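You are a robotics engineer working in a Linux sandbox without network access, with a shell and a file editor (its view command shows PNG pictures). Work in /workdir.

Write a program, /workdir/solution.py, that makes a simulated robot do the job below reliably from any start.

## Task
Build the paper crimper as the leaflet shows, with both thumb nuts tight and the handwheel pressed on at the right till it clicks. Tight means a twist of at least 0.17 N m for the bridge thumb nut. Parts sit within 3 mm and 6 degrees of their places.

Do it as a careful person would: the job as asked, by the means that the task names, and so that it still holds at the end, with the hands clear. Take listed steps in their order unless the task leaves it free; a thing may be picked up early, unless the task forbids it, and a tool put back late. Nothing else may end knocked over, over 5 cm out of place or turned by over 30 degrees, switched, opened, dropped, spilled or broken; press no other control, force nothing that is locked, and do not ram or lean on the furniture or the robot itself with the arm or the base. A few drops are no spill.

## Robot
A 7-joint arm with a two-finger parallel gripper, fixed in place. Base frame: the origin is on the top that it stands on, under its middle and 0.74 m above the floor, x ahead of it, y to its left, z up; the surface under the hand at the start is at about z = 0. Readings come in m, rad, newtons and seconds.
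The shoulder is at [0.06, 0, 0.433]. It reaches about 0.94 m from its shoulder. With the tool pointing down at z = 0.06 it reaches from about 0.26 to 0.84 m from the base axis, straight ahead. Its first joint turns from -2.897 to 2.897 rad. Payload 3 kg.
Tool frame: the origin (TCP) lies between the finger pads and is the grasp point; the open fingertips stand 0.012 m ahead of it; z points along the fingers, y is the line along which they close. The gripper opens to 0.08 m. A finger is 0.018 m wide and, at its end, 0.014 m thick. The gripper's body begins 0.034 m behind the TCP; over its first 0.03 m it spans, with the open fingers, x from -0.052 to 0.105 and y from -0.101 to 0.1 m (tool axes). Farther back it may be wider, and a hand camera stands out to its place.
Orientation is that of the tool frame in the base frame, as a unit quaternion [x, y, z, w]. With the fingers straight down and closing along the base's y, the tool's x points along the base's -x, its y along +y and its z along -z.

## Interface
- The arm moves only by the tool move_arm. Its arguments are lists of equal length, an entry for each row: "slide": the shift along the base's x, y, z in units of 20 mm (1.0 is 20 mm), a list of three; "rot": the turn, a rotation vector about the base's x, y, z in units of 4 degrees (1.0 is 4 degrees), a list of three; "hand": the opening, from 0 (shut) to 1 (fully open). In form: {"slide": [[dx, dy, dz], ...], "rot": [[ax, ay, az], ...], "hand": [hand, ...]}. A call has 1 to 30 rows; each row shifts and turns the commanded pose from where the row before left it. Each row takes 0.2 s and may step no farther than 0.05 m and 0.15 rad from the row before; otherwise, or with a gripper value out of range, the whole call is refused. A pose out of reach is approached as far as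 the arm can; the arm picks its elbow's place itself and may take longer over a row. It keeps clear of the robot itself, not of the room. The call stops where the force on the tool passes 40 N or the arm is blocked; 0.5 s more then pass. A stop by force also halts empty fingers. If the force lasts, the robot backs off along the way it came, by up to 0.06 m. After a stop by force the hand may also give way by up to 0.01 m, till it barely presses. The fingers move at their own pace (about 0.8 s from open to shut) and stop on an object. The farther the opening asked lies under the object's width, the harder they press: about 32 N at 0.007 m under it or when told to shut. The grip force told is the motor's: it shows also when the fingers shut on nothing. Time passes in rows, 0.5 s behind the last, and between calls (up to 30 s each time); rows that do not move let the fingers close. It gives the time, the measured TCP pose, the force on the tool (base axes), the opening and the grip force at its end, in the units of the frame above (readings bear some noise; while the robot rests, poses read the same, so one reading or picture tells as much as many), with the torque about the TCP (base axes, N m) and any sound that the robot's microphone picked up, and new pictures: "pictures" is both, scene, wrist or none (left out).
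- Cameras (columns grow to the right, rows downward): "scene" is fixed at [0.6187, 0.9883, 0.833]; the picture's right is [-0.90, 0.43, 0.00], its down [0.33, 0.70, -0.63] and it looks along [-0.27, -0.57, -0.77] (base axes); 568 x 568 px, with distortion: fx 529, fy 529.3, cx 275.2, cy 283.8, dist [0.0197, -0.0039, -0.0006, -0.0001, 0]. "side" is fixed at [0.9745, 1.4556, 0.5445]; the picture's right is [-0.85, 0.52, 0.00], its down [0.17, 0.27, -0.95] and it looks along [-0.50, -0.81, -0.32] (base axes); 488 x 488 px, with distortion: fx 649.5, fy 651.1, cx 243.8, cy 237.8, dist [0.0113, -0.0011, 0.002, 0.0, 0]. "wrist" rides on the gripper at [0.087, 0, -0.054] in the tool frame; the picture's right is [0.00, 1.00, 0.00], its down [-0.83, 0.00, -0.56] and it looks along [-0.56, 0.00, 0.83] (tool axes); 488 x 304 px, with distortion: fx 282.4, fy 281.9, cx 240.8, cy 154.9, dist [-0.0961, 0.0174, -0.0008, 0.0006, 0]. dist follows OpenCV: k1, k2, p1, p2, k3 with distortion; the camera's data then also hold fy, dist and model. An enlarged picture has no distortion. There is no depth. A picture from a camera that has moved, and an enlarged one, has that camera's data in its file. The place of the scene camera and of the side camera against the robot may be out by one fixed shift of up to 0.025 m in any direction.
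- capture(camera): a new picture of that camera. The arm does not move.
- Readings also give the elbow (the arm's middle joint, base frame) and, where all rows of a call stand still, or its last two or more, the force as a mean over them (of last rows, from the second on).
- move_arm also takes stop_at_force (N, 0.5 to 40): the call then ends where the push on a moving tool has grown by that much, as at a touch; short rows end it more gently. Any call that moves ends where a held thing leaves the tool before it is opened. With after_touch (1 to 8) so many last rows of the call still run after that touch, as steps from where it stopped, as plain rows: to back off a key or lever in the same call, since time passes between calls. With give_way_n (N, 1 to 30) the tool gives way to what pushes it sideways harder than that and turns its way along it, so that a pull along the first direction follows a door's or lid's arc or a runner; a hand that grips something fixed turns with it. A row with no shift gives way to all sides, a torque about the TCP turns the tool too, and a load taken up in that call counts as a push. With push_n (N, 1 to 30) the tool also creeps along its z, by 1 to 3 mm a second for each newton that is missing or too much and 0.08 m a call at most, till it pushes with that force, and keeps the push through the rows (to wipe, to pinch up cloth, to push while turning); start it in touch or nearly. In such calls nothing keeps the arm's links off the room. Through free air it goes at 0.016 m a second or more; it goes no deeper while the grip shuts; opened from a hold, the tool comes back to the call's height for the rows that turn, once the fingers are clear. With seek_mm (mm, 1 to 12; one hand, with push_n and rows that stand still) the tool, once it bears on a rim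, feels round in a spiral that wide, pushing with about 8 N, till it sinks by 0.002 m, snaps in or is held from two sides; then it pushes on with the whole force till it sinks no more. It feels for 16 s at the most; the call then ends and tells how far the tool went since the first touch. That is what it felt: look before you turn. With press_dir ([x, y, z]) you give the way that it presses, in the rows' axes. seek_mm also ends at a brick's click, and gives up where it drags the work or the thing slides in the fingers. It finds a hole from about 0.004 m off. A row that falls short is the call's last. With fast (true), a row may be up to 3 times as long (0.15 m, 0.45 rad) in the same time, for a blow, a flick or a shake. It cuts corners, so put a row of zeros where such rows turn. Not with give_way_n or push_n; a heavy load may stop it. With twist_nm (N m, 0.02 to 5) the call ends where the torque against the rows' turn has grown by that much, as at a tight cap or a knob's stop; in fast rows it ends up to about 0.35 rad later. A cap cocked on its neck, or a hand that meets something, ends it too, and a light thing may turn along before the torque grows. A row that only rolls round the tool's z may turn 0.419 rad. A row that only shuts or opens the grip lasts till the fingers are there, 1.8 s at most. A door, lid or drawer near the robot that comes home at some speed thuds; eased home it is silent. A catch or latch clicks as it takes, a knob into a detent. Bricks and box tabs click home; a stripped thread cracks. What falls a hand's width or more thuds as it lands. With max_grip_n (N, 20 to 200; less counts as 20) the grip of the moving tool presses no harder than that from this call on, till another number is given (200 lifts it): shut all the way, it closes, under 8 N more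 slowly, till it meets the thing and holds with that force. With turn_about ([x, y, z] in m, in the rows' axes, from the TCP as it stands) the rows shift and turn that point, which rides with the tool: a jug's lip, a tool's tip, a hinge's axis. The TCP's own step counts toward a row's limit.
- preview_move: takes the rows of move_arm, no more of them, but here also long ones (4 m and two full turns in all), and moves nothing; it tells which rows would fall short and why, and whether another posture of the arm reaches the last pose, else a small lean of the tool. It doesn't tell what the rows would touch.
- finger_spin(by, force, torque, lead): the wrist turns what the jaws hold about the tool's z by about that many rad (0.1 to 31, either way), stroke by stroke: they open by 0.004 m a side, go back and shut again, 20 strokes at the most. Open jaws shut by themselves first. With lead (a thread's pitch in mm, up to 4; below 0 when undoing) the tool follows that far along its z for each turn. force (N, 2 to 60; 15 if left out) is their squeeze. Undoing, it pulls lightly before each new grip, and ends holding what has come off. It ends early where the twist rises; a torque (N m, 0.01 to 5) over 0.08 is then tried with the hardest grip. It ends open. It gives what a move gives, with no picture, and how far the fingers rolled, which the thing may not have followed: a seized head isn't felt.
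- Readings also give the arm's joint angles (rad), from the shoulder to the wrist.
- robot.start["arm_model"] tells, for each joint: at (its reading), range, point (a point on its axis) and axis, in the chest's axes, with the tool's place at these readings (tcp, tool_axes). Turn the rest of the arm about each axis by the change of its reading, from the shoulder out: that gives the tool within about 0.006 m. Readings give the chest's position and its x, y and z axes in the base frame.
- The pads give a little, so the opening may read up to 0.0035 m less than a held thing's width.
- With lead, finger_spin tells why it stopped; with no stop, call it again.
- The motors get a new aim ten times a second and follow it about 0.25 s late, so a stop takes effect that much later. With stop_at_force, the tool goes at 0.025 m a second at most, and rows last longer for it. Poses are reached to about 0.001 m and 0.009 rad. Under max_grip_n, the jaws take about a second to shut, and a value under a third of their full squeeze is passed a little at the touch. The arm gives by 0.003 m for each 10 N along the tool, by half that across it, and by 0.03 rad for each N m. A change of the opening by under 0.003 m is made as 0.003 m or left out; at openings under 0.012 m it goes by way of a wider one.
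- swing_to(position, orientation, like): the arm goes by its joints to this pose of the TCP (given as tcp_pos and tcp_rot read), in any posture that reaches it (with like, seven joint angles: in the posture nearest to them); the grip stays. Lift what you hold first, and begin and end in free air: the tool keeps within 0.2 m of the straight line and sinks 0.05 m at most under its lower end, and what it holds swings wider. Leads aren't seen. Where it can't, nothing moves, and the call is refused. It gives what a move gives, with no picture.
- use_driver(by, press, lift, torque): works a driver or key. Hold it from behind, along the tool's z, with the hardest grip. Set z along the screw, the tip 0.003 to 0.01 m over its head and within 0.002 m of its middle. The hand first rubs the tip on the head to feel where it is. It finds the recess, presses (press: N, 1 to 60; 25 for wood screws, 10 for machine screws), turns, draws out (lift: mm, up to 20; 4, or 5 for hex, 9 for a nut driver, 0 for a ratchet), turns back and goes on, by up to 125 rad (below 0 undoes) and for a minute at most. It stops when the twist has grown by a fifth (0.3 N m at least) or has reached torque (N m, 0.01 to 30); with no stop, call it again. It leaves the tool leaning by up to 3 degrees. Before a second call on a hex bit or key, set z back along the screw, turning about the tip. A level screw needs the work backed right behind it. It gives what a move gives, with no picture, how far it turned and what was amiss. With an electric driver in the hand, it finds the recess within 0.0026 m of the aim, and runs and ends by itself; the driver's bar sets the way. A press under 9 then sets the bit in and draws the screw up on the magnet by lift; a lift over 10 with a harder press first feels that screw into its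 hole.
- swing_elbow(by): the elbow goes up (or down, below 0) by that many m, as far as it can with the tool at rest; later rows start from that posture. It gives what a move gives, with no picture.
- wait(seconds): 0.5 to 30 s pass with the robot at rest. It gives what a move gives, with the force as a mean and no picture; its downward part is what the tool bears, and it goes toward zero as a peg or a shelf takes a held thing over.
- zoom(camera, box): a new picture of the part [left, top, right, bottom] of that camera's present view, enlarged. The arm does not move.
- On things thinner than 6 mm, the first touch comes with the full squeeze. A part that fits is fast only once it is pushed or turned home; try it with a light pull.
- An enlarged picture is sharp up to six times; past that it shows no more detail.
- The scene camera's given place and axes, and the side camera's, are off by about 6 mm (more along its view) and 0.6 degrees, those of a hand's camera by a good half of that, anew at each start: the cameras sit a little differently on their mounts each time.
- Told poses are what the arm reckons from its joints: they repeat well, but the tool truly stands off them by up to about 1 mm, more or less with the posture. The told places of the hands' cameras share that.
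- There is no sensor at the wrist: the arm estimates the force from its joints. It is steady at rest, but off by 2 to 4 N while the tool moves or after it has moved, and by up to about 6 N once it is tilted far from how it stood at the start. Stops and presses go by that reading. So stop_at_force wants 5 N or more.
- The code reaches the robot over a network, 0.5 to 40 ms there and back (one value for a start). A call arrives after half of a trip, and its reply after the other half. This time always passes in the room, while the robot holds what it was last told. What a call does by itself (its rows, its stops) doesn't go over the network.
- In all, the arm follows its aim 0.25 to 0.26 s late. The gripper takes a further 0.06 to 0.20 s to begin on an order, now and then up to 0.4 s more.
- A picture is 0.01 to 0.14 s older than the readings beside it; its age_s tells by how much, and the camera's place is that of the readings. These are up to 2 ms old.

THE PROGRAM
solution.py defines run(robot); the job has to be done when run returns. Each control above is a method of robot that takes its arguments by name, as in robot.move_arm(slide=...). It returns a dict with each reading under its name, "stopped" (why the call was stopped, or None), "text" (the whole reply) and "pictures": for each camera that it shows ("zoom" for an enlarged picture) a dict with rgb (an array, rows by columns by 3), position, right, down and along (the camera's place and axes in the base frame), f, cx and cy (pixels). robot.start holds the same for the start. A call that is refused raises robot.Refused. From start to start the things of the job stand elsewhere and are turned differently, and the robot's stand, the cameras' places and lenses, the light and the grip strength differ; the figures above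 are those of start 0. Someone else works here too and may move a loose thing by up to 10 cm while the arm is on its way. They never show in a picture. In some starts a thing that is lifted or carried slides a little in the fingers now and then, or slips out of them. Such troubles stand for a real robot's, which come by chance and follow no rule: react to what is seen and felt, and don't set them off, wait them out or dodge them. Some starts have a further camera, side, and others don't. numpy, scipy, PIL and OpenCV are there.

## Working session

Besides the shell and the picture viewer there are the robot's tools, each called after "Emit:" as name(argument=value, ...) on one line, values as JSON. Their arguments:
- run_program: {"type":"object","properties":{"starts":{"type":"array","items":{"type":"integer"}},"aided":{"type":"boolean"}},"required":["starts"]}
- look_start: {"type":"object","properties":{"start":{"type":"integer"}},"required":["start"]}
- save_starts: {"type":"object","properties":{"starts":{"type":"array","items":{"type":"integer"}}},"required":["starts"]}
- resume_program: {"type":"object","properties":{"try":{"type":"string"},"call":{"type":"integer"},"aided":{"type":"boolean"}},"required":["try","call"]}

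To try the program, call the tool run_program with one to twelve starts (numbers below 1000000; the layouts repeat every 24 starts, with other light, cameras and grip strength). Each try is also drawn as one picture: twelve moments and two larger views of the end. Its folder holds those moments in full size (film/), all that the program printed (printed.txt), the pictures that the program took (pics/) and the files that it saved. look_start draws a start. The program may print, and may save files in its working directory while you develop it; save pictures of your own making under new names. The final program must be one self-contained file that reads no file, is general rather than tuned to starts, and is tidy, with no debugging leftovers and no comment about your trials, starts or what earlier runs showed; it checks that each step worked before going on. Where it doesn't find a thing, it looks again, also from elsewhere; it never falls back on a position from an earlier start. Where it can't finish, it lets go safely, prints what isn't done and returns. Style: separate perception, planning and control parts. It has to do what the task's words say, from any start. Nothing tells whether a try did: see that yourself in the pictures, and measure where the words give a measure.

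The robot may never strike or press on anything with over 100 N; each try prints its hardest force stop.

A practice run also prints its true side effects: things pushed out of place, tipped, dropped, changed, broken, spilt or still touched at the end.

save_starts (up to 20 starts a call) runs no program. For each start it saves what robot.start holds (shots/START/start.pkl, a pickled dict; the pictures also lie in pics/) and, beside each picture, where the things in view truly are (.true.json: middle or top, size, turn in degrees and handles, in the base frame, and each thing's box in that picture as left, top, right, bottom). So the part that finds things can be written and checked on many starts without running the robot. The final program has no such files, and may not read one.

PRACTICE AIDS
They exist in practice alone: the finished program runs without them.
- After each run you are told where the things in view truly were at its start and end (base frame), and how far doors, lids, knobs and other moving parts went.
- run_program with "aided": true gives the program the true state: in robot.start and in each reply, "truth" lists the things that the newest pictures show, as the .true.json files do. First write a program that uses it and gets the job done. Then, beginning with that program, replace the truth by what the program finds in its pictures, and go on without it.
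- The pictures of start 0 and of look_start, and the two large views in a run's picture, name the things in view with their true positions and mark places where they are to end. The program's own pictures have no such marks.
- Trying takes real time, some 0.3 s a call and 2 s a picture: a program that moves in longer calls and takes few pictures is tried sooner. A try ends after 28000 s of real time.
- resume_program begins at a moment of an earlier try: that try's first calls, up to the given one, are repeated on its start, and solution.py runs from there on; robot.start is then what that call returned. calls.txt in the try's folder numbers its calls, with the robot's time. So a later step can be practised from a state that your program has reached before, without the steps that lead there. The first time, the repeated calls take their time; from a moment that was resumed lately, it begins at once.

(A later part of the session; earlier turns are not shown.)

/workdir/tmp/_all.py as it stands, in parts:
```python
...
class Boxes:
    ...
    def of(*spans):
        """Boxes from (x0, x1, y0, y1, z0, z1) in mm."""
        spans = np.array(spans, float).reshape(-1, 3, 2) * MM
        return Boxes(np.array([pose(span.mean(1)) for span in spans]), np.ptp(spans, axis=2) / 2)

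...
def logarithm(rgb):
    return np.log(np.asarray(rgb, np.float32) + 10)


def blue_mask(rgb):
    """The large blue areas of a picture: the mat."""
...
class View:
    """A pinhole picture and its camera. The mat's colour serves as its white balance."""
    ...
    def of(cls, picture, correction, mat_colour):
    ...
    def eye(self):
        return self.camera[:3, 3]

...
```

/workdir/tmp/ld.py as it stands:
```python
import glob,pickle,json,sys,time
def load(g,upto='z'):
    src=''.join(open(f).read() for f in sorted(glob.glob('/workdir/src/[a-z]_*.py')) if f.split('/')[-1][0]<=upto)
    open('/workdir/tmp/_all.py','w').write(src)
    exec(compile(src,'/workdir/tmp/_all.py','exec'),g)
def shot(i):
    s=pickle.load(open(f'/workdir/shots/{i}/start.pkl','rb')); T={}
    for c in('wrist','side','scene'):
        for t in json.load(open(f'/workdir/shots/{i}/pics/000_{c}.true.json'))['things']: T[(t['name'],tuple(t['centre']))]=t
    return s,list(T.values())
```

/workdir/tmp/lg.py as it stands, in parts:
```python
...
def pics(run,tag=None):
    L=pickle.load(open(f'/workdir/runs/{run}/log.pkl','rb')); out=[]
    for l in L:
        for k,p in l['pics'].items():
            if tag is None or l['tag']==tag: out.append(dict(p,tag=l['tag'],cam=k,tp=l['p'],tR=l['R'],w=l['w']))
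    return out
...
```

View /workdir/tmp/a.png

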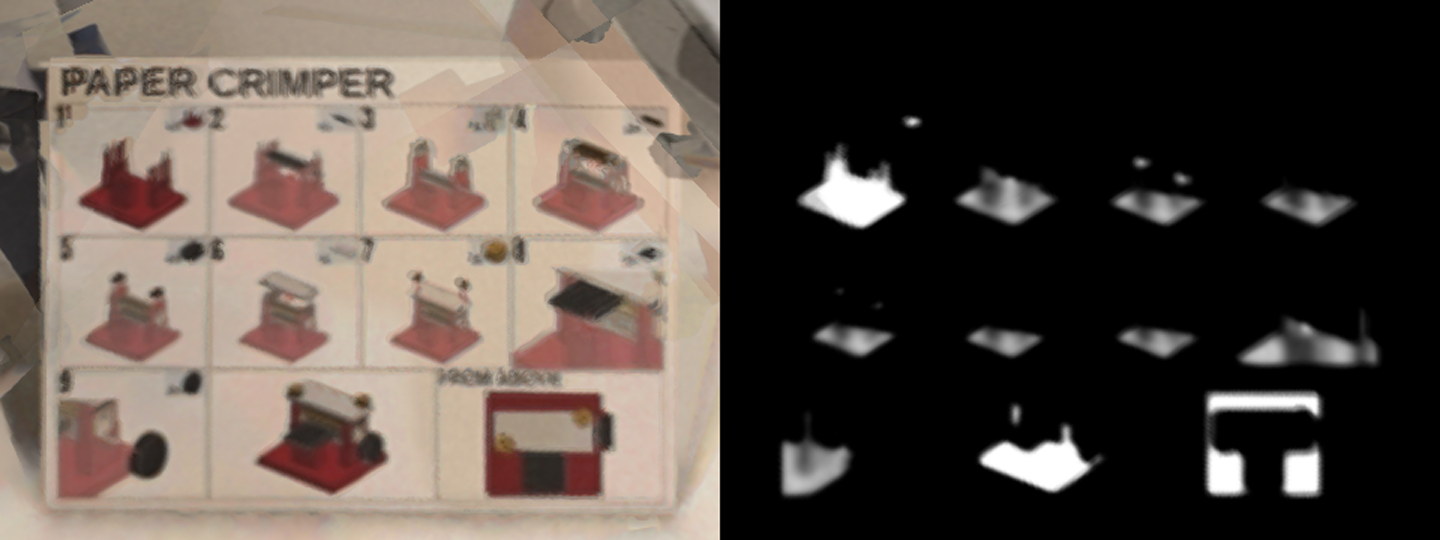

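```bash
cd /workdir/tmp; cat > ex.py <<'E'
from ld import *; load(globals()); from lg import mont,pics
for p in pics('005_start5')[:56:2]:
    m=blue_mask(p['rgb'])
    print(p['tag'],p['cam'],round(p['f']),round(m.mean(),2),np.median(logarithm(p['rgb'])[m],0).round(2) if m.any() else None, round(float(View.of(p,np.eye(4),0).grain),1))
for i in range(12):
    s,T=shot(i)
    print(i,[(c,round(blue_mask(p['rgb']).mean(),2),np.median(logarithm(p['rgb'])[blue_mask(p['rgb'])],0).round(2).tolist() if blue_mask(p['rgb']).any() else None,round(float(View.of(p,np.eye(4),0).grain),1)) for c,p in s['pictures'].items()])
E
python ex.py 2>&1 | sed 's/0000[0-9]*//g; s/9999[0-9]*//g'
```

```text
start scene 559 0.15 [4.28 4.56 4.85] 1.7
start side 611 0.05 [4.23 4.45 4.72] 2.1
silver drive zoom 372 0.56 [4.33 4.58 4.84] 2.2
silver drive zoom 450 0.59 [4.26 4.52 4.79] 1.9
silver drive zoom 334 0.54 [4.28 4.52 4.78] 2.3
silver drive zoom 372 0.48 [4.25 4.5  4.75] 1.9
gold zoom 428 0.46 [4.09 4.33 4.58] 2.1
gold zoom 430 0.42 [4.01 4.25 4.5 ] 2.0
white zoom 1397 0.51 [4.22 4.44 4.7 ] 2.3
white zoom 1171 0.74 [4.32 4.56 4.83] 1.9
white zoom 1275 0.61 [3.91 4.16 4.41] 2.4
white zoom 1294 0.63 [4.33 4.6  4.87] 1.8
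black pressure zoom 1668 0.71 [3.93 4.17 4.44] 2.2
black pressure zoom 1770 0.8 [4.42 4.67 4.96] 1.9
black pressure zoom 1550 0.76 [4.22 4.48 4.74] 2.1
silver bridge zoom 413 0.59 [4.16 4.42 4.69] 2.3
silver bridge zoom 311 0.55 [4.13 4.38 4.63] 2.2
silver bridge zoom 372 0.49 [4.04 4.29 4.56] 2.2
feed zoom 763 0.45 [4.17 4.41 4.66] 2.1
feed zoom 763 0.53 [4.29 4.55 4.83] 2.3
feed zoom 763 0.46 [4.43 4.68 4.96] 2.0
nut zoom 1701 0.81 [4.38 4.64 4.92] 1.9
nut zoom 1845 0.79 [4.25 4.5  4.76] 1.9
nut zoom 1375 0.8 [4.28 4.52 4.79] 1.9
handwheel zoom 763 0.8 [4.17 4.42 4.68] 2.1
handwheel zoom 919 0.78 [4.33 4.57 4.84] 2.2
handwheel zoom 683 0.84 [4.16 4.41 4.67] 2.2
handwheel zoom 763 0.54 [4.38 4.64 4.92] 1.9
0 [('scene', np.float64(0.15), [4.32, 4.5, 4.86], 1.6), ('wrist', np.float64(0.13), [4.40, 4.65, 4.92], 1.0), ('side', np.float64(0.08), [4.44, 4.65, 4.92], 1.5)]
1 [('scene', np.float64(0.17), [4.36, 4.67, 4.94], 1.6), ('wrist', np.float64(0.28), [4.42, 4.71, 5.0], 2.3), ('side', np.float64(0.05), [4.42, 4.69, 4.96], 1.7)]
2 [('scene', np.float64(0.15), [4.28, 4.57, 4.88], 2.5), ('wrist', np.float64(0.23), [4.3, 4.61, 4.88], 2.0), ('side', np.float64(0.11), [4.42, 4.6, 4.92], 1.5)]
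3 [('scene', np.float64(0.16), [4.40, 4.65, 4.90], 2.0), ('wrist', np.float64(0.13), [4.44, 4.73, 4.98], 1.5), ('side', np.float64(0.06), [4.51, 4.75, 4.94], 2.0)]
4 [('scene', np.float64(0.11), [4.36, 4.53, 4.8], 1.6), ('wrist', np.float64(0.14), [4.28, 4.53, 4.78], 1.5), ('side', np.float64(0.1), [4.17, 4.40, 4.65], 1.9)]
5 [('scene', np.float64(0.15), [4.28, 4.55, 4.84], 1.7), ('wrist', np.float64(0.18), [4.28, 4.55, 4.82], 2.6), ('side', np.float64(0.05), [4.23, 4.44, 4.71], 2.1)]
6 [('scene', np.float64(0.16), [4.5, 4.78, 5.11], 1.5), ('wrist', np.float64(0.25), [4.5, 4.8, 5.11], 2.1), ('side', np.float64(0.16), [4.53, 4.82, 5.11], 1.3)]
7 [('scene', np.float64(0.16), [4.42, 4.71, 5.01], 1.5), ('wrist', np.float64(0.31), [4.5, 4.78, 5.09], 2.5), ('side', np.float64(0.07), [4.44, 4.71, 4.98], 2.2)]
8 [('scene', np.float64(0.15), [4.42, 4.65, 4.9], 1.7), ('wrist', np.float64(0.24), [4.38, 4.65, 4.92], 2.4), ('side', np.float64(0.07), [4.51, 4.78, 5.01], 1.2)]
9 [('scene', np.float64(0.15), [4.36, 4.63, 4.92], 1.9), ('wrist', np.float64(0.38), [4.44, 4.65, 4.92], 1.5), ('side', np.float64(0.09), [4.40, 4.67, 4.96], 1.0)]
10 [('scene', np.float64(0.12), [4.42, 4.71, 5.03], 1.9), ('wrist', np.float64(0.38), [4.44, 4.76, 5.11], 1.3), ('side', np.float64(0.17), [4.36, 4.63, 4.94], 2.4)]
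11 [('scene', np.float64(0.14), [4.44, 4.6, 4.96], 1.3), ('wrist', np.float64(0.22), [4.25, 4.53, 4.84], 2.3), ('side', np.float64(0.1), [4.17, 4.44, 4.6], 1.8)]
```

```bash
cd /workdir; cat > solution.py <<'E'
import pickle,numpy as np
def run(robot):
    out=[]
    for x in (0,170,340):
        for y in (110,340):
            out.append(robot.zoom(camera='scene',box=[x,y,x+228,y+228])['pictures']['zoom'])
    pickle.dump((robot.start,out),open('log.pkl','wb'))
    print([ (p['rgb'].shape,p['f'],p['cx'],p['cy']) for p in out])
    p=robot.zoom(camera='wrist',box=[100,100,200,200])['pictures']['zoom']; print(p['rgb'].shape,p['f'],p['cx'],p['cy'])
    p=robot.zoom(camera='wrist',box=[100,100,300,150])['pictures']['zoom']; print(p['rgb'].shape,p['f'],p['cx'],p['cy'])
    p=robot.zoom(camera='wrist',box=[0,0,488,304])['pictures']['zoom']; print(p['rgb'].shape,p['f'],p['cx'],p['cy'])
E
```

```text
(no output)
```

Emit:
run_program(starts=[0,1,2,3,4,5,6,7,8,9,10,11], aided=true)

```text
start 0: the program ran to its end; ended at 0 s after 9 calls; force stops 0; side effects: none; picture: runs/007_start0/film.png
truly, at the start (base frame, m): paper crimper frame middle [0.342, 0.498, 0.064], turned 9.0 degrees; silver drive roller middle [0.216, 0.723, 0.024], turned -5.0 degrees; gold top roller middle [0.231, 0.275, 0.024], turned 2.0 degrees; white bearing block middle [0.465, 0.4, 0.02], turned 78.0 degrees; black pressure block middle [0.17, 0.42, 0.013], turned -132.0 degrees; white bearing block middle [0.264, 0.701, 0.02], turned 0.0 degrees; black pressure block middle [0.148, 0.484, 0.008], turned -177.0 degrees; silver bridge middle [0.42, 0.302, 0.017], turned 92.0 degrees; black feed plate middle [0.432, 0.698, 0.019], turned 59.0 degrees; bridge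 thumb nut middle [0.36, 0.177, 0.012], turned -131.0 degrees; bridge thumb nut middle [0.277, 0.75, 0.012], turned -144.0 degrees; black handwheel middle [0.404, 0.777, 0.034], turned -88.0 degrees
truly, at the end (base frame, m): paper crimper frame middle [0.342, 0.498, 0.064], turned 9.0 degrees; silver drive roller middle [0.216, 0.723, 0.024], turned -5.0 degrees; gold top roller middle [0.231, 0.275, 0.024], turned 2.0 degrees; white bearing block middle [0.465, 0.4, 0.02], turned 78.0 degrees; black pressure block middle [0.17, 0.42, 0.013], turned -132.0 degrees; white bearing block middle [0.264, 0.701, 0.02], turned 0.0 degrees; black pressure block middle [0.148, 0.484, 0.008], turned -177.0 degrees; silver bridge middle [0.42, 0.302, 0.017], turned 92.0 degrees; black feed plate middle [0.432, 0.698, 0.019], turned 59.0 degrees; bridge thumb nut middle [0.36, 0.177, 0.012], turned -131.0 degrees; bridge thumb nut middle [0.277, 0.75, 0.012], turned -144.0 degrees; black handwheel middle [0.404, 0.777, 0.034], turned -88.0 degrees
[((568, 568, 3), 1321.4, 684.7, 432.6), ((568, 568, 3), 1324.3, 685.4, -140.1), ((568, 568, 3), 1319.0, 262.0, 432.3), ((568, 568, 3), 1319.0, 262.0, -138.7), ((568, 568, 3), 1321.4, -160.5, 432.6), ((568, 568, 3), 1324.7, -161.6, -140.3)]
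(308, 488, 3) 844.5 521.8 168.9
(308, 488, 3) 673.9 345.7 227.3
(308, 488, 3) 255.9 240.9 156.6

start 1: the program ran to its end; ended at 0 s after 9 calls; force stops 0; side effects: none; picture: runs/007_start1/film.png
truly, at the start (base frame, m): paper crimper frame middle [0.501, -0.24, 0.064], turned 157.0 degrees; silver drive roller middle [0.697, -0.196, 0.024], turned -107.0 degrees; gold top roller middle [0.25, -0.209, 0.024], turned -92.0 degrees; white bearing block middle [0.173, -0.325, 0.02], turned 54.0 degrees; black pressure block middle [0.378, -0.372, 0.014], turned -116.0 degrees; white bearing block middle [0.801, -0.188, 0.02], turned 42.0 degrees; black pressure block middle [0.674, -0.336, 0.014], turned -88.0 degrees; silver bridge middle [0.275, -0.398, 0.017], turned 2.0 degrees; black feed plate middle [0.817, -0.275, 0.019], turned -22.0 degrees; bridge thumb nut middle [0.141, -0.269, 0.012], turned 128.0 degrees; bridge thumb nut middle [0.725, -0.243, 0.012], turned 122.0 degrees; black handwheel middle [0.751, -0.385, 0.034], turned 179.0 degrees
truly, at the end (base frame, m): paper crimper frame middle [0.501, -0.24, 0.064], turned 157.0 degrees; silver drive roller middle [0.697, -0.196, 0.024], turned -107.0 degrees; gold top roller middle [0.25, -0.209, 0.024], turned -92.0 degrees; white bearing block middle [0.173, -0.325, 0.02], turned 54.0 degrees; black pressure block middle [0.378, -0.372, 0.014], turned -116.0 degrees; white bearing block middle [0.801, -0.188, 0.02], turned 42.0 degrees; black pressure block middle [0.674, -0.336, 0.014], turned -88.0 degrees; silver bridge middle [0.275, -0.398, 0.017], turned 2.0 degrees; black feed plate middle [0.817, -0.275, 0.019], turned -22.0 degrees; bridge thumb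 nut middle [0.141, -0.269, 0.012], turned 128.0 degrees; bridge thumb nut middle [0.725, -0.243, 0.012], turned 122.0 degrees; black handwheel middle [0.751, -0.385, 0.034], turned 179.0 degrees
[((568, 568, 3), 1503.7, 684.8, 432.6), ((568, 568, 3), 1506.5, 685.5, -140.1), ((568, 568, 3), 1501.5, 262.0, 432.4), ((568, 568, 3), 1501.5, 262.0, -139.1), ((568, 568, 3), 1503.7, -160.8, 432.6), ((568, 568, 3), 1506.5, -161.5, -140.1)]
(308, 488, 3) 844.5 521.8 168.9
(308, 488, 3) 673.9 345.7 227.3
(308, 488, 3) 255.9 240.9 156.6

start 2: the program ran to its end; ended at 0 s after 9 calls; force stops 0; side effects: none; picture: runs/007_start2/film.png
truly, at the start (base frame, m): paper crimper frame middle [0.49, -0.271, 0.064], turned -57.0 degrees; silver drive roller middle [0.723, -0.15, 0.024], turned -96.0 degrees; gold top roller middle [0.276, -0.167, 0.024], turned -87.0 degrees; white bearing block middle [0.288, -0.303, 0.02], turned -128.0 degrees; black pressure block middle [0.361, -0.404, 0.014], turned -98.0 degrees; white bearing block middle [0.658, -0.298, 0.02], turned -88.0 degrees; black pressure block middle [0.73, -0.337, 0.014], turned 142.0 degrees; silver bridge middle [0.303, -0.356, 0.017], turned 2.0 degrees; black feed plate middle [0.673, -0.406, 0.019], turned -72.0 degrees; bridge thumb nut middle [0.177, -0.266, 0.012], turned -173.0 degrees; bridge thumb nut middle [0.747, -0.217, 0.012], turned 19.0 degrees; black handwheel middle [0.778, -0.338, 0.034], turned -178.0 degrees; blue project board middle [0.499, -0.269, 0.011], turned 2.0 degrees; paper crimper leaflet middle [0.469, 0.065, 0.133], turned -2.0 degrees
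truly, at the end (base frame, m): paper crimper frame middle [0.49, -0.271, 0.064], turned -57.0 degrees; silver drive roller middle [0.723, -0.15, 0.024], turned -96.0 degrees; gold top roller middle [0.276, -0.167, 0.024], turned -87.0 degrees; white bearing block middle [0.288, -0.303, 0.02], turned -128.0 degrees; black pressure block middle [0.361, -0.404, 0.014], turned -98.0 degrees; white bearing block middle [0.658, -0.298, 0.02], turned -88.0 degrees; black pressure block middle [0.73, -0.337, 0.014], turned 142.0 degrees; silver bridge middle [0.303, -0.356, 0.017], turned 2.0 degrees; black feed plate middle [0.673, -0.406, 0.019], turned -72.0 degrees; bridge thumb nut middle [0.177, -0.266, 0.012], turned -173.0 degrees; bridge thumb nut middle [0.747, -0.217, 0.012], turned 19.0 degrees; black handwheel middle [0.778, -0.338, 0.034], turned -178.0 degrees; blue project board middle [0.499, -0.269, 0.011], turned 2.0 degrees; paper crimper leaflet middle [0.469, 0.065, 0.133], turned -2.0 degrees
[((568, 568, 3), 1395.9, 684.8, 432.6), ((568, 568, 3), 1398.9, 685.6, -140.1), ((568, 568, 3), 1393.8, 262.0, 432.4), ((568, 568, 3), 1393.8, 262.0, -138.8), ((568, 568, 3), 1396.4, -160.8, 432.6), ((568, 568, 3), 1399.4, -161.6, -140.3)]
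(308, 488, 3) 844.5 521.8 168.9
(308, 488, 3) 673.9 345.7 227.3
(308, 488, 3) 255.9 240.9 156.6

start 3: the program ran to its end; ended at 0 s after 9 calls; force stops 0; side effects: none; picture: runs/007_start3/film.png
truly, at the start (base frame, m): paper crimper frame middle [0.51, -0.185, 0.064], turned -93.0 degrees; silver drive roller middle [0.701, -0.161, 0.024], turned -111.0 degrees; gold top roller middle [0.254, -0.169, 0.024], turned -94.0 degrees; white bearing block middle [0.155, -0.274, 0.02], turned -95.0 degrees; black pressure block middle [0.345, -0.431, 0.014], turned 16.0 degrees; white bearing block middle [0.714, -0.247, 0.02], turned 3.0 degrees; black pressure block middle [0.748, -0.407, 0.014], turned 78.0 degrees; silver bridge middle [0.277, -0.358, 0.017], turned 1.0 degrees; black feed plate middle [0.575, -0.363, 0.019], turned -168.0 degrees; bridge thumb nut middle [0.155, -0.317, 0.012], turned 22.0 degrees; bridge thumb nut middle [0.789, -0.276, 0.012], turned 170.0 degrees; black handwheel middle [0.753, -0.35, 0.034], turned 178.0 degrees; paper crimper leaflet middle [0.441, 0.042, 0.133], turned 8.0 degrees
truly, at the end (base frame, m): paper crimper frame middle [0.51, -0.185, 0.064], turned -93.0 degrees; silver drive roller middle [0.701, -0.161, 0.024], turned -111.0 degrees; gold top roller middle [0.254, -0.169, 0.024], turned -94.0 degrees; white bearing block middle [0.155, -0.274, 0.02], turned -95.0 degrees; black pressure block middle [0.345, -0.431, 0.014], turned 16.0 degrees; white bearing block middle [0.714, -0.247, 0.02], turned 3.0 degrees; black pressure block middle [0.748, -0.407, 0.014], turned 78.0 degrees; silver bridge middle [0.277, -0.358, 0.017], turned 1.0 degrees; black feed plate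 middle [0.575, -0.363, 0.019], turned -168.0 degrees; bridge thumb nut middle [0.155, -0.317, 0.012], turned 22.0 degrees; bridge thumb nut middle [0.789, -0.276, 0.012], turned 170.0 degrees; black handwheel middle [0.753, -0.35, 0.034], turned 178.0 degrees; paper crimper leaflet middle [0.441, 0.042, 0.133], turned 8.0 degrees
[((568, 568, 3), 1403.0, 684.8, 432.6), ((568, 568, 3), 1406.0, 685.6, -140.1), ((568, 568, 3), 1400.9, 262.0, 432.4), ((568, 568, 3), 1400.9, 262.0, -138.8), ((568, 568, 3), 1403.5, -160.8, 432.6), ((568, 568, 3), 1406.5, -161.6, -140.3)]
(308, 488, 3) 844.5 521.8 168.9
(308, 488, 3) 673.9 345.7 227.3
(308, 488, 3) 255.9 240.9 156.6

start 4: the program ran to its end; ended at 0 s after 9 calls; force stops 0; side effects: none; picture: runs/007_start4/film.png
truly, at the start (base frame, m): paper crimper frame middle [0.326, 0.471, 0.064], turned 88.0 degrees; silver drive roller middle [0.235, 0.702, 0.024], turned -9.0 degrees; gold top roller middle [0.222, 0.254, 0.024], turned -1.0 degrees; white bearing block middle [0.482, 0.284, 0.02], turned 37.0 degrees; black pressure block middle [0.227, 0.36, 0.014], turned -24.0 degrees; white bearing block middle [0.201, 0.48, 0.02], turned -164.0 degrees; black pressure block middle [0.396, 0.702, 0.014], turned 112.0 degrees; silver bridge middle [0.412, 0.268, 0.017], turned 88.0 degrees; black feed plate middle [0.46, 0.614, 0.019], turned -80.0 degrees; bridge thumb nut middle [0.28, 0.232, 0.012], turned 23.0 degrees; bridge thumb nut middle [0.264, 0.802, 0.012], turned 128.0 degrees; black handwheel middle [0.427, 0.744, 0.034], turned -92.0 degrees; paper crimper leaflet middle [-0.02, 0.49, 0.133], turned 105.0 degrees
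truly, at the end (base frame, m): paper crimper frame middle [0.326, 0.471, 0.064], turned 88.0 degrees; silver drive roller middle [0.235, 0.702, 0.024], turned -9.0 degrees; gold top roller middle [0.222, 0.254, 0.024], turned -1.0 degrees; white bearing block middle [0.482, 0.284, 0.02], turned 37.0 degrees; black pressure block middle [0.227, 0.36, 0.014], turned -24.0 degrees; white bearing block middle [0.201, 0.48, 0.02], turned -164.0 degrees; black pressure block middle [0.396, 0.702, 0.014], turned 112.0 degrees; silver bridge middle [0.412, 0.268, 0.017], turned 88.0 degrees; black feed plate middle [0.46, 0.614, 0.019], turned -80.0 degrees; bridge thumb nut middle [0.28, 0.232, 0.012], turned 23.0 degrees; bridge thumb nut middle [0.264, 0.802, 0.012], turned 128.0 degrees; black handwheel middle [0.427, 0.744, 0.034], turned -92.0 degrees; paper crimper leaflet middle [-0.02, 0.49, 0.133], turned 105.0 degrees
[((568, 568, 3), 1148.8, 684.1, 432.5), ((568, 568, 3), 1153.1, 685.4, -140.3), ((568, 568, 3), 1147.2, 262.0, 432.3), ((568, 568, 3), 1147.2, 262.0, -138.6), ((568, 568, 3), 1149.2, -160.1, 432.5), ((568, 568, 3), 1153.1, -161.3, -140.3)]
(308, 488, 3) 844.5 521.8 168.9
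(308, 488, 3) 673.9 345.7 227.3
(308, 488, 3) 255.9 240.9 156.6

start 5: the program ran to its end; ended at 0 s after 9 calls; force stops 0; side effects: none; picture: runs/007_start5/film.png
truly, at the start (base frame, m): paper crimper frame middle [0.5, 0.136, 0.064], turned 45.0 degrees; silver drive roller middle [0.592, 0.366, 0.024], turned -55.0 degrees; gold top roller middle [0.276, 0.05, 0.024], turned -45.0 degrees; white bearing block middle [0.349, 0.045, 0.02], turned -110.0 degrees; black pressure block middle [0.385, 0.156, 0.014], turned 161.0 degrees; white bearing block middle [0.602, 0.102, 0.02], turned 108.0 degrees; black pressure block middle [0.826, 0.283, 0.014], turned -116.0 degrees; silver bridge middle [0.424, -0.071, 0.017], turned 45.0 degrees; black feed plate middle [0.714, 0.13, 0.019], turned -111.0 degrees; bridge thumb nut middle [0.315, -0.153, 0.012], turned -123.0 degrees; bridge thumb nut middle [0.708, 0.308, 0.012], turned -85.0 degrees; black handwheel middle [0.761, 0.266, 0.034], turned -135.0 degrees; blue project board middle [0.509, 0.127, 0.011], turned 45.0 degrees
truly, at the end (base frame, m): paper crimper frame middle [0.5, 0.136, 0.064], turned 45.0 degrees; silver drive roller middle [0.592, 0.366, 0.024], turned -55.0 degrees; gold top roller middle [0.276, 0.05, 0.024], turned -45.0 degrees; white bearing block middle [0.349, 0.045, 0.02], turned -110.0 degrees; black pressure block middle [0.385, 0.156, 0.014], turned 161.0 degrees; white bearing block middle [0.602, 0.102, 0.02], turned 108.0 degrees; black pressure block middle [0.826, 0.283, 0.014], turned -116.0 degrees; silver bridge middle [0.424, -0.071, 0.017], turned 45.0 degrees; black feed plate middle [0.714, 0.13, 0.019], turned -111.0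 degrees; bridge thumb nut middle [0.315, -0.153, 0.012], turned -123.0 degrees; bridge thumb nut middle [0.708, 0.308, 0.012], turned -85.0 degrees; black handwheel middle [0.761, 0.266, 0.034], turned -135.0 degrees; blue project board middle [0.509, 0.127, 0.011], turned 45.0 degrees
[((568, 568, 3), 1396.6, 684.9, 432.6), ((568, 568, 3), 1399.2, 685.6, -140.1), ((568, 568, 3), 1394.2, 262.0, 432.4), ((568, 568, 3), 1394.2, 262.0, -138.8), ((568, 568, 3), 1396.6, -160.8, 432.6), ((568, 568, 3), 1399.7, -161.6, -140.3)]
(308, 488, 3) 844.5 521.8 168.9
(308, 488, 3) 673.9 345.7 227.3
(308, 488, 3) 255.9 240.9 156.6

start 6: the program ran to its end; ended at 0 s after 9 calls; force stops 0; side effects: none; picture: runs/007_start6/film.png
truly, at the start (base frame, m): paper crimper frame middle [0.481, 0.141, 0.064], turned 94.0 degrees; silver drive roller middle [0.592, 0.366, 0.024], turned -55.0 degrees; gold top roller middle [0.276, 0.05, 0.024], turned -44.0 degrees; white bearing block middle [0.308, -0.097, 0.02], turned -11.0 degrees; black pressure block middle [0.266, -0.032, 0.014], turned 51.0 degrees; white bearing block middle [0.677, 0.278, 0.02], turned -45.0 degrees; black pressure block middle [0.788, 0.344, 0.014], turned -174.0 degrees; silver bridge middle [0.424, -0.071, 0.017], turned 45.0 degrees; black feed plate middle [0.686, 0.191, 0.02], turned 45.0 degrees; bridge thumb nut middle [0.251, -0.091, 0.012], turned -86.0 degrees; bridge thumb nut middle [0.636, 0.332, 0.012], turned -44.0 degrees; black handwheel middle [0.761, 0.266, 0.034], turned -136.0 degrees; paper crimper leaflet middle [0.312, 0.365, 0.133], turned 53.0 degrees; blue project board middle [0.509, 0.127, 0.011], turned 45.0 degrees
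truly, at the end (base frame, m): paper crimper frame middle [0.481, 0.141, 0.064], turned 94.0 degrees; silver drive roller middle [0.592, 0.366, 0.024], turned -55.0 degrees; gold top roller middle [0.276, 0.05, 0.024], turned -44.0 degrees; white bearing block middle [0.308, -0.097, 0.02], turned -11.0 degrees; black pressure block middle [0.266, -0.032, 0.014], turned 51.0 degrees; white bearing block middle [0.677, 0.278, 0.02], turned -45.0 degrees; black pressure block middle [0.788, 0.344, 0.014], turned -174.0 degrees; silver bridge middle [0.424, -0.071, 0.017], turned 45.0 degrees; black feed plate middle [0.686, 0.191, 0.02], turned 45.0 degrees; bridge thumb nut middle [0.251, -0.091, 0.012], turned -86.0 degrees; bridge thumb nut middle [0.636, 0.332, 0.012], turned -44.0 degrees; black handwheel middle [0.761, 0.266, 0.034], turned -136.0 degrees; paper crimper leaflet middle [0.312, 0.365, 0.133], turned 53.0 degrees; blue project board middle [0.509, 0.127, 0.011], turned 45.0 degrees
[((568, 568, 3), 1932.0, 685.3, 432.8), ((568, 568, 3), 1933.4, 685.5, -140.0), ((568, 568, 3), 1929.9, 262.0, 432.6), ((568, 568, 3), 1929.9, 262.0, -139.5), ((568, 568, 3), 1932.0, -161.2, 432.8), ((568, 568, 3), 1934.1, -161.7, -140.2)]
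(308, 488, 3) 844.5 521.8 168.9
(308, 488, 3) 673.9 345.7 227.3
(308, 488, 3) 255.9 240.9 156.6

start 7: the program ran to its end; ended at 0 s after 9 calls; force stops 0; side effects: none; picture: runs/007_start7/film.png
truly, at the start (base frame, m): paper crimper frame middle [0.46, 0.167, 0.064], turned 145.0 degrees; silver drive roller middle [0.602, 0.373, 0.024], turned -56.0 degrees; gold top roller middle [0.292, 0.049, 0.024], turned -41.0 degrees; white bearing block middle [0.319, 0.137, 0.02], turned -62.0 degrees; black pressure block middle [0.435, 0.045, 0.014], turned -132.0 degrees; white bearing block middle [0.55, 0.276, 0.02], turned 72.0 degrees; black pressure block middle [0.83, 0.327, 0.014], turned -35.0 degrees; silver bridge middle [0.444, -0.068, 0.017], turned 46.0 degrees; black feed plate middle [0.684, 0.144, 0.019], turned 91.0 degrees; bridge thumb nut middle [0.35, -0.071, 0.012], turned -105.0 degrees; bridge thumb nut middle [0.768, 0.41, 0.012], turned 175.0 degrees; black handwheel middle [0.772, 0.277, 0.034], turned -136.0 degrees; blue project board middle [0.524, 0.132, 0.011], turned 46.0 degrees
truly, at the end (base frame, m): paper crimper frame middle [0.46, 0.167, 0.064], turned 145.0 degrees; silver drive roller middle [0.602, 0.373, 0.024], turned -56.0 degrees; gold top roller middle [0.292, 0.049, 0.024], turned -41.0 degrees; white bearing block middle [0.319, 0.137, 0.02], turned -62.0 degrees; black pressure block middle [0.435, 0.045, 0.014], turned -132.0 degrees; white bearing block middle [0.55, 0.276, 0.02], turned 72.0 degrees; black pressure block middle [0.83, 0.327, 0.014], turned -35.0 degrees; silver bridge middle [0.444, -0.068, 0.017], turned 46.0 degrees; black feed plate middle [0.684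, 0.144, 0.019], turned 91.0 degrees; bridge thumb nut middle [0.35, -0.071, 0.012], turned -105.0 degrees; bridge thumb nut middle [0.768, 0.41, 0.012], turned 175.0 degrees; black handwheel middle [0.772, 0.277, 0.034], turned -136.0 degrees; blue project board middle [0.524, 0.132, 0.011], turned 46.0 degrees
[((568, 568, 3), 1439.8, 684.8, 432.6), ((568, 568, 3), 1442.9, 685.6, -140.2), ((568, 568, 3), 1437.7, 262.0, 432.4), ((568, 568, 3), 1437.7, 262.0, -139.0), ((568, 568, 3), 1439.8, -160.7, 432.6), ((568, 568, 3), 1442.9, -161.5, -140.2)]
(308, 488, 3) 844.5 521.8 168.9
(308, 488, 3) 673.9 345.7 227.3
(308, 488, 3) 255.9 240.9 156.6

start 8: the program ran to its end; ended at 0 s after 9 calls; force stops 0; side effects: none; picture: runs/007_start8/film.png
truly, at the start (base frame, m): paper crimper frame middle [0.563, 0.062, 0.064], turned -43.0 degrees; silver drive roller middle [0.615, 0.362, 0.024], turned -52.0 degrees; gold top roller middle [0.29, 0.054, 0.024], turned -45.0 degrees; white bearing block middle [0.386, 0.113, 0.02], turned -59.0 degrees; black pressure block middle [0.389, -0.159, 0.014], turned 134.0 degrees; white bearing block middle [0.561, 0.437, 0.014], turned 51.0 degrees; black pressure block middle [0.785, 0.376, 0.014], turned 39.0 degrees; silver bridge middle [0.436, -0.07, 0.017], turned 43.0 degrees; black feed plate middle [0.45, 0.204, 0.019], turned -175.0 degrees; bridge thumb nut middle [0.368, -0.055, 0.012], turned -108.0 degrees; bridge thumb nut middle [0.751, 0.335, 0.012], turned -56.0 degrees; black handwheel middle [0.781, 0.257, 0.034], turned -134.0 degrees; paper crimper leaflet middle [0.325, 0.406, 0.133], turned 41.0 degrees
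truly, at the end (base frame, m): paper crimper frame middle [0.563, 0.062, 0.064], turned -43.0 degrees; silver drive roller middle [0.615, 0.362, 0.024], turned -52.0 degrees; gold top roller middle [0.29, 0.054, 0.024], turned -45.0 degrees; white bearing block middle [0.386, 0.113, 0.02], turned -59.0 degrees; black pressure block middle [0.389, -0.159, 0.014], turned 134.0 degrees; white bearing block middle [0.561, 0.437, 0.014], turned 51.0 degrees; black pressure block middle [0.785, 0.376, 0.014], turned 39.0 degrees; silver bridge middle [0.436, -0.07, 0.017], turned 43.0 degrees; black feed plate middle [0.45, 0.204, 0.019], turned -175.0 degrees; bridge thumb nut middle [0.368, -0.055, 0.012], turned -108.0 degrees; bridge thumb nut middle [0.751, 0.335, 0.012], turned -56.0 degrees; black handwheel middle [0.781, 0.257, 0.034], turned -134.0 degrees; paper crimper leaflet middle [0.325, 0.406, 0.133], turned 41.0 degrees
[((568, 568, 3), 1353.0, 684.7, 432.6), ((568, 568, 3), 1355.9, 685.5, -140.3), ((568, 568, 3), 1350.5, 262.0, 432.4), ((568, 568, 3), 1350.5, 262.0, -138.8), ((568, 568, 3), 1353.0, -160.6, 432.6), ((568, 568, 3), 1356.4, -161.6, -140.3)]
(308, 488, 3) 844.5 521.8 168.9
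(308, 488, 3) 673.9 345.7 227.3
(308, 488, 3) 255.9 240.9 156.6

start 9: the program ran to its end; ended at 0 s after 9 calls; force stops 0; side effects: none; picture: runs/007_start9/film.png
truly, at the start (base frame, m): paper crimper frame middle [0.242, -0.256, 0.064], turned -167.0 degrees; silver drive roller middle [0.17, -0.028, 0.024], turned -11.0 degrees; gold top roller middle [0.174, -0.476, 0.024], turned 1.0 degrees; white bearing block middle [0.442, -0.376, 0.02], turned -149.0 degrees; black pressure block middle [0.301, -0.577, 0.014], turned 119.0 degrees; white bearing block middle [0.187, -0.139, 0.02], turned -128.0 degrees; black pressure block middle [0.359, 0.112, 0.014], turned 81.0 degrees; silver bridge middle [0.364, -0.454, 0.017], turned 91.0 degrees; black feed plate middle [0.403, -0.194, 0.019], turned 37.0 degrees; bridge thumb nut middle [0.292, -0.532, 0.012], turned -155.0 degrees; bridge thumb nut middle [0.301, 0.028, 0.012], turned -140.0 degrees; black handwheel middle [0.359, 0.022, 0.034], turned -91.0 degrees; paper crimper leaflet middle [-0.035, -0.367, 0.133], turned 94.0 degrees; blue project board middle [0.282, -0.255, 0.011], turned 91.0 degrees
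truly, at the end (base frame, m): paper crimper frame middle [0.242, -0.256, 0.064], turned -167.0 degrees; silver drive roller middle [0.17, -0.028, 0.024], turned -11.0 degrees; gold top roller middle [0.174, -0.476, 0.024], turned 1.0 degrees; white bearing block middle [0.442, -0.376, 0.02], turned -149.0 degrees; black pressure block middle [0.301, -0.577, 0.014], turned 119.0 degrees; white bearing block middle [0.187, -0.139, 0.02], turned -128.0 degrees; black pressure block middle [0.359, 0.112, 0.014], turned 81.0 degrees; silver bridge middle [0.364, -0.454, 0.017], turned 91.0 degrees; black feed plate middle [0.403, -0.194, 0.019], turned 37.0 degrees; bridge thumb nut middle [0.292, -0.532, 0.012], turned -155.0 degrees; bridge thumb nut middle [0.301, 0.028, 0.012], turned -140.0 degrees; black handwheel middle [0.359, 0.022, 0.034], turned -91.0 degrees; paper crimper leaflet middle [-0.035, -0.367, 0.133], turned 94.0 degrees; blue project board middle [0.282, -0.255, 0.011], turned 91.0 degrees
[((568, 568, 3), 1493.9, 684.8, 432.6), ((568, 568, 3), 1496.6, 685.5, -140.1), ((568, 568, 3), 1491.2, 262.0, 432.4), ((568, 568, 3), 1491.2, 262.0, -138.9), ((568, 568, 3), 1493.9, -160.9, 432.6), ((568, 568, 3), 1496.6, -161.6, -140.1)]
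(308, 488, 3) 844.5 521.8 168.9
(308, 488, 3) 673.9 345.7 227.3
(308, 488, 3) 255.9 240.9 156.6

start 10: the program ran to its end; ended at 0 s after 9 calls; force stops 0; side effects: none; picture: runs/007_start10/film.png
truly, at the start (base frame, m): paper crimper frame middle [0.353, 0.429, 0.064], turned -26.0 degrees; silver drive roller middle [0.23, 0.633, 0.024], turned -11.0 degrees; gold top roller middle [0.212, 0.186, 0.024], turned -4.0 degrees; white bearing block middle [0.47, 0.125, 0.02], turned -10.0 degrees; black pressure block middle [0.421, 0.098, 0.014], turned 168.0 degrees; white bearing block middle [0.206, 0.39, 0.02], turned -91.0 degrees; black pressure block middle [0.171, 0.594, 0.012], turned 79.0 degrees; silver bridge middle [0.403, 0.198, 0.017], turned 88.0 degrees; black feed plate middle [0.345, 0.757, 0.019], turned 162.0 degrees; bridge thumb nut middle [0.337, 0.142, 0.012], turned -147.0 degrees; bridge thumb nut middle [0.391, 0.617, 0.012], turned -82.0 degrees; black handwheel middle [0.422, 0.674, 0.034], turned -91.0 degrees; blue project board middle [0.331, 0.401, 0.011], turned 88.0 degrees; paper crimper leaflet middle [-0.019, 0.455, 0.133], turned 100.0 degrees
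truly, at the end (base frame, m): paper crimper frame middle [0.353, 0.429, 0.064], turned -26.0 degrees; silver drive roller middle [0.23, 0.633, 0.024], turned -11.0 degrees; gold top roller middle [0.212, 0.186, 0.024], turned -4.0 degrees; white bearing block middle [0.47, 0.125, 0.02], turned -10.0 degrees; black pressure block middle [0.421, 0.098, 0.014], turned 168.0 degrees; white bearing block middle [0.206, 0.39, 0.02], turned -91.0 degrees; black pressure block middle [0.171, 0.594, 0.012], turned 79.0 degrees; silver bridge middle [0.403, 0.198, 0.017], turned 88.0 degrees; black feed plate middle [0.345, 0.757, 0.019], turned 162.0 degrees; bridge thumb nut middle [0.337, 0.142, 0.012], turned -147.0 degrees; bridge thumb nut middle [0.391, 0.617, 0.012], turned -82.0 degrees; black handwheel middle [0.422, 0.674, 0.034], turned -91.0 degrees; blue project board middle [0.331, 0.401, 0.011], turned 88.0 degrees; paper crimper leaflet middle [-0.019, 0.455, 0.133], turned 100.0 degrees
[((568, 568, 3), 1264.1, 684.6, 432.5), ((568, 568, 3), 1267.3, 685.5, -140.3), ((568, 568, 3), 1261.4, 262.0, 432.3), ((568, 568, 3), 1261.4, 262.0, -138.6), ((568, 568, 3), 1264.1, -160.4, 432.5), ((568, 568, 3), 1267.3, -161.4, -140.1)]
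(308, 488, 3) 844.5 521.8 168.9
(308, 488, 3) 673.9 345.7 227.3
(308, 488, 3) 255.9 240.9 156.6

start 11: the program ran to its end; ended at 0 s after 9 calls; force stops 0; side effects: none; picture: runs/007_start11/film.png
truly, at the start (base frame, m): paper crimper frame middle [0.431, -0.4, 0.064], turned -20.0 degrees; silver drive roller middle [0.643, -0.208, 0.024], turned 89.0 degrees; gold top roller middle [0.195, -0.193, 0.024], turned -93.0 degrees; white bearing block middle [0.099, -0.363, 0.02], turned 134.0 degrees; black pressure block middle [0.326, -0.168, 0.014], turned -79.0 degrees; white bearing block middle [0.756, -0.325, 0.02], turned 100.0 degrees; black pressure block middle [0.497, -0.174, 0.014], turned 141.0 degrees; silver bridge middle [0.209, -0.384, 0.017], turned -2.0 degrees; black feed plate middle [0.589, -0.422, 0.019], turned -95.0 degrees; bridge thumb nut middle [0.088, -0.244, 0.012], turned 132.0 degrees; bridge thumb nut middle [0.739, -0.267, 0.012], turned 125.0 degrees; black handwheel middle [0.685, -0.399, 0.034], turned 116.0 degrees
truly, at the end (base frame, m): paper crimper frame middle [0.431, -0.4, 0.064], turned -20.0 degrees; silver drive roller middle [0.643, -0.208, 0.024], turned 89.0 degrees; gold top roller middle [0.195, -0.193, 0.024], turned -93.0 degrees; white bearing block middle [0.099, -0.363, 0.02], turned 134.0 degrees; black pressure block middle [0.326, -0.168, 0.014], turned -79.0 degrees; white bearing block middle [0.756, -0.325, 0.02], turned 100.0 degrees; black pressure block middle [0.497, -0.174, 0.014], turned 141.0 degrees; silver bridge middle [0.209, -0.384, 0.017], turned -2.0 degrees; black feed plate middle [0.589, -0.422, 0.019], turned -95.0 degrees; bridge thumb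 nut middle [0.088, -0.244, 0.012], turned 132.0 degrees; bridge thumb nut middle [0.739, -0.267, 0.012], turned 125.0 degrees; black handwheel middle [0.685, -0.399, 0.034], turned 116.0 degrees
[((568, 568, 3), 1346.1, 684.7, 432.6), ((568, 568, 3), 1349.1, 685.4, -140.1), ((568, 568, 3), 1343.7, 262.0, 432.4), ((568, 568, 3), 1343.7, 262.0, -138.8), ((568, 568, 3), 1346.1, -160.6, 432.6), ((568, 568, 3), 1349.6, -161.6, -140.3)]
(308, 488, 3) 844.5 521.8 168.9
(308, 488, 3) 673.9 345.7 227.3
(308, 488, 3) 255.9 240.9 156.6
```

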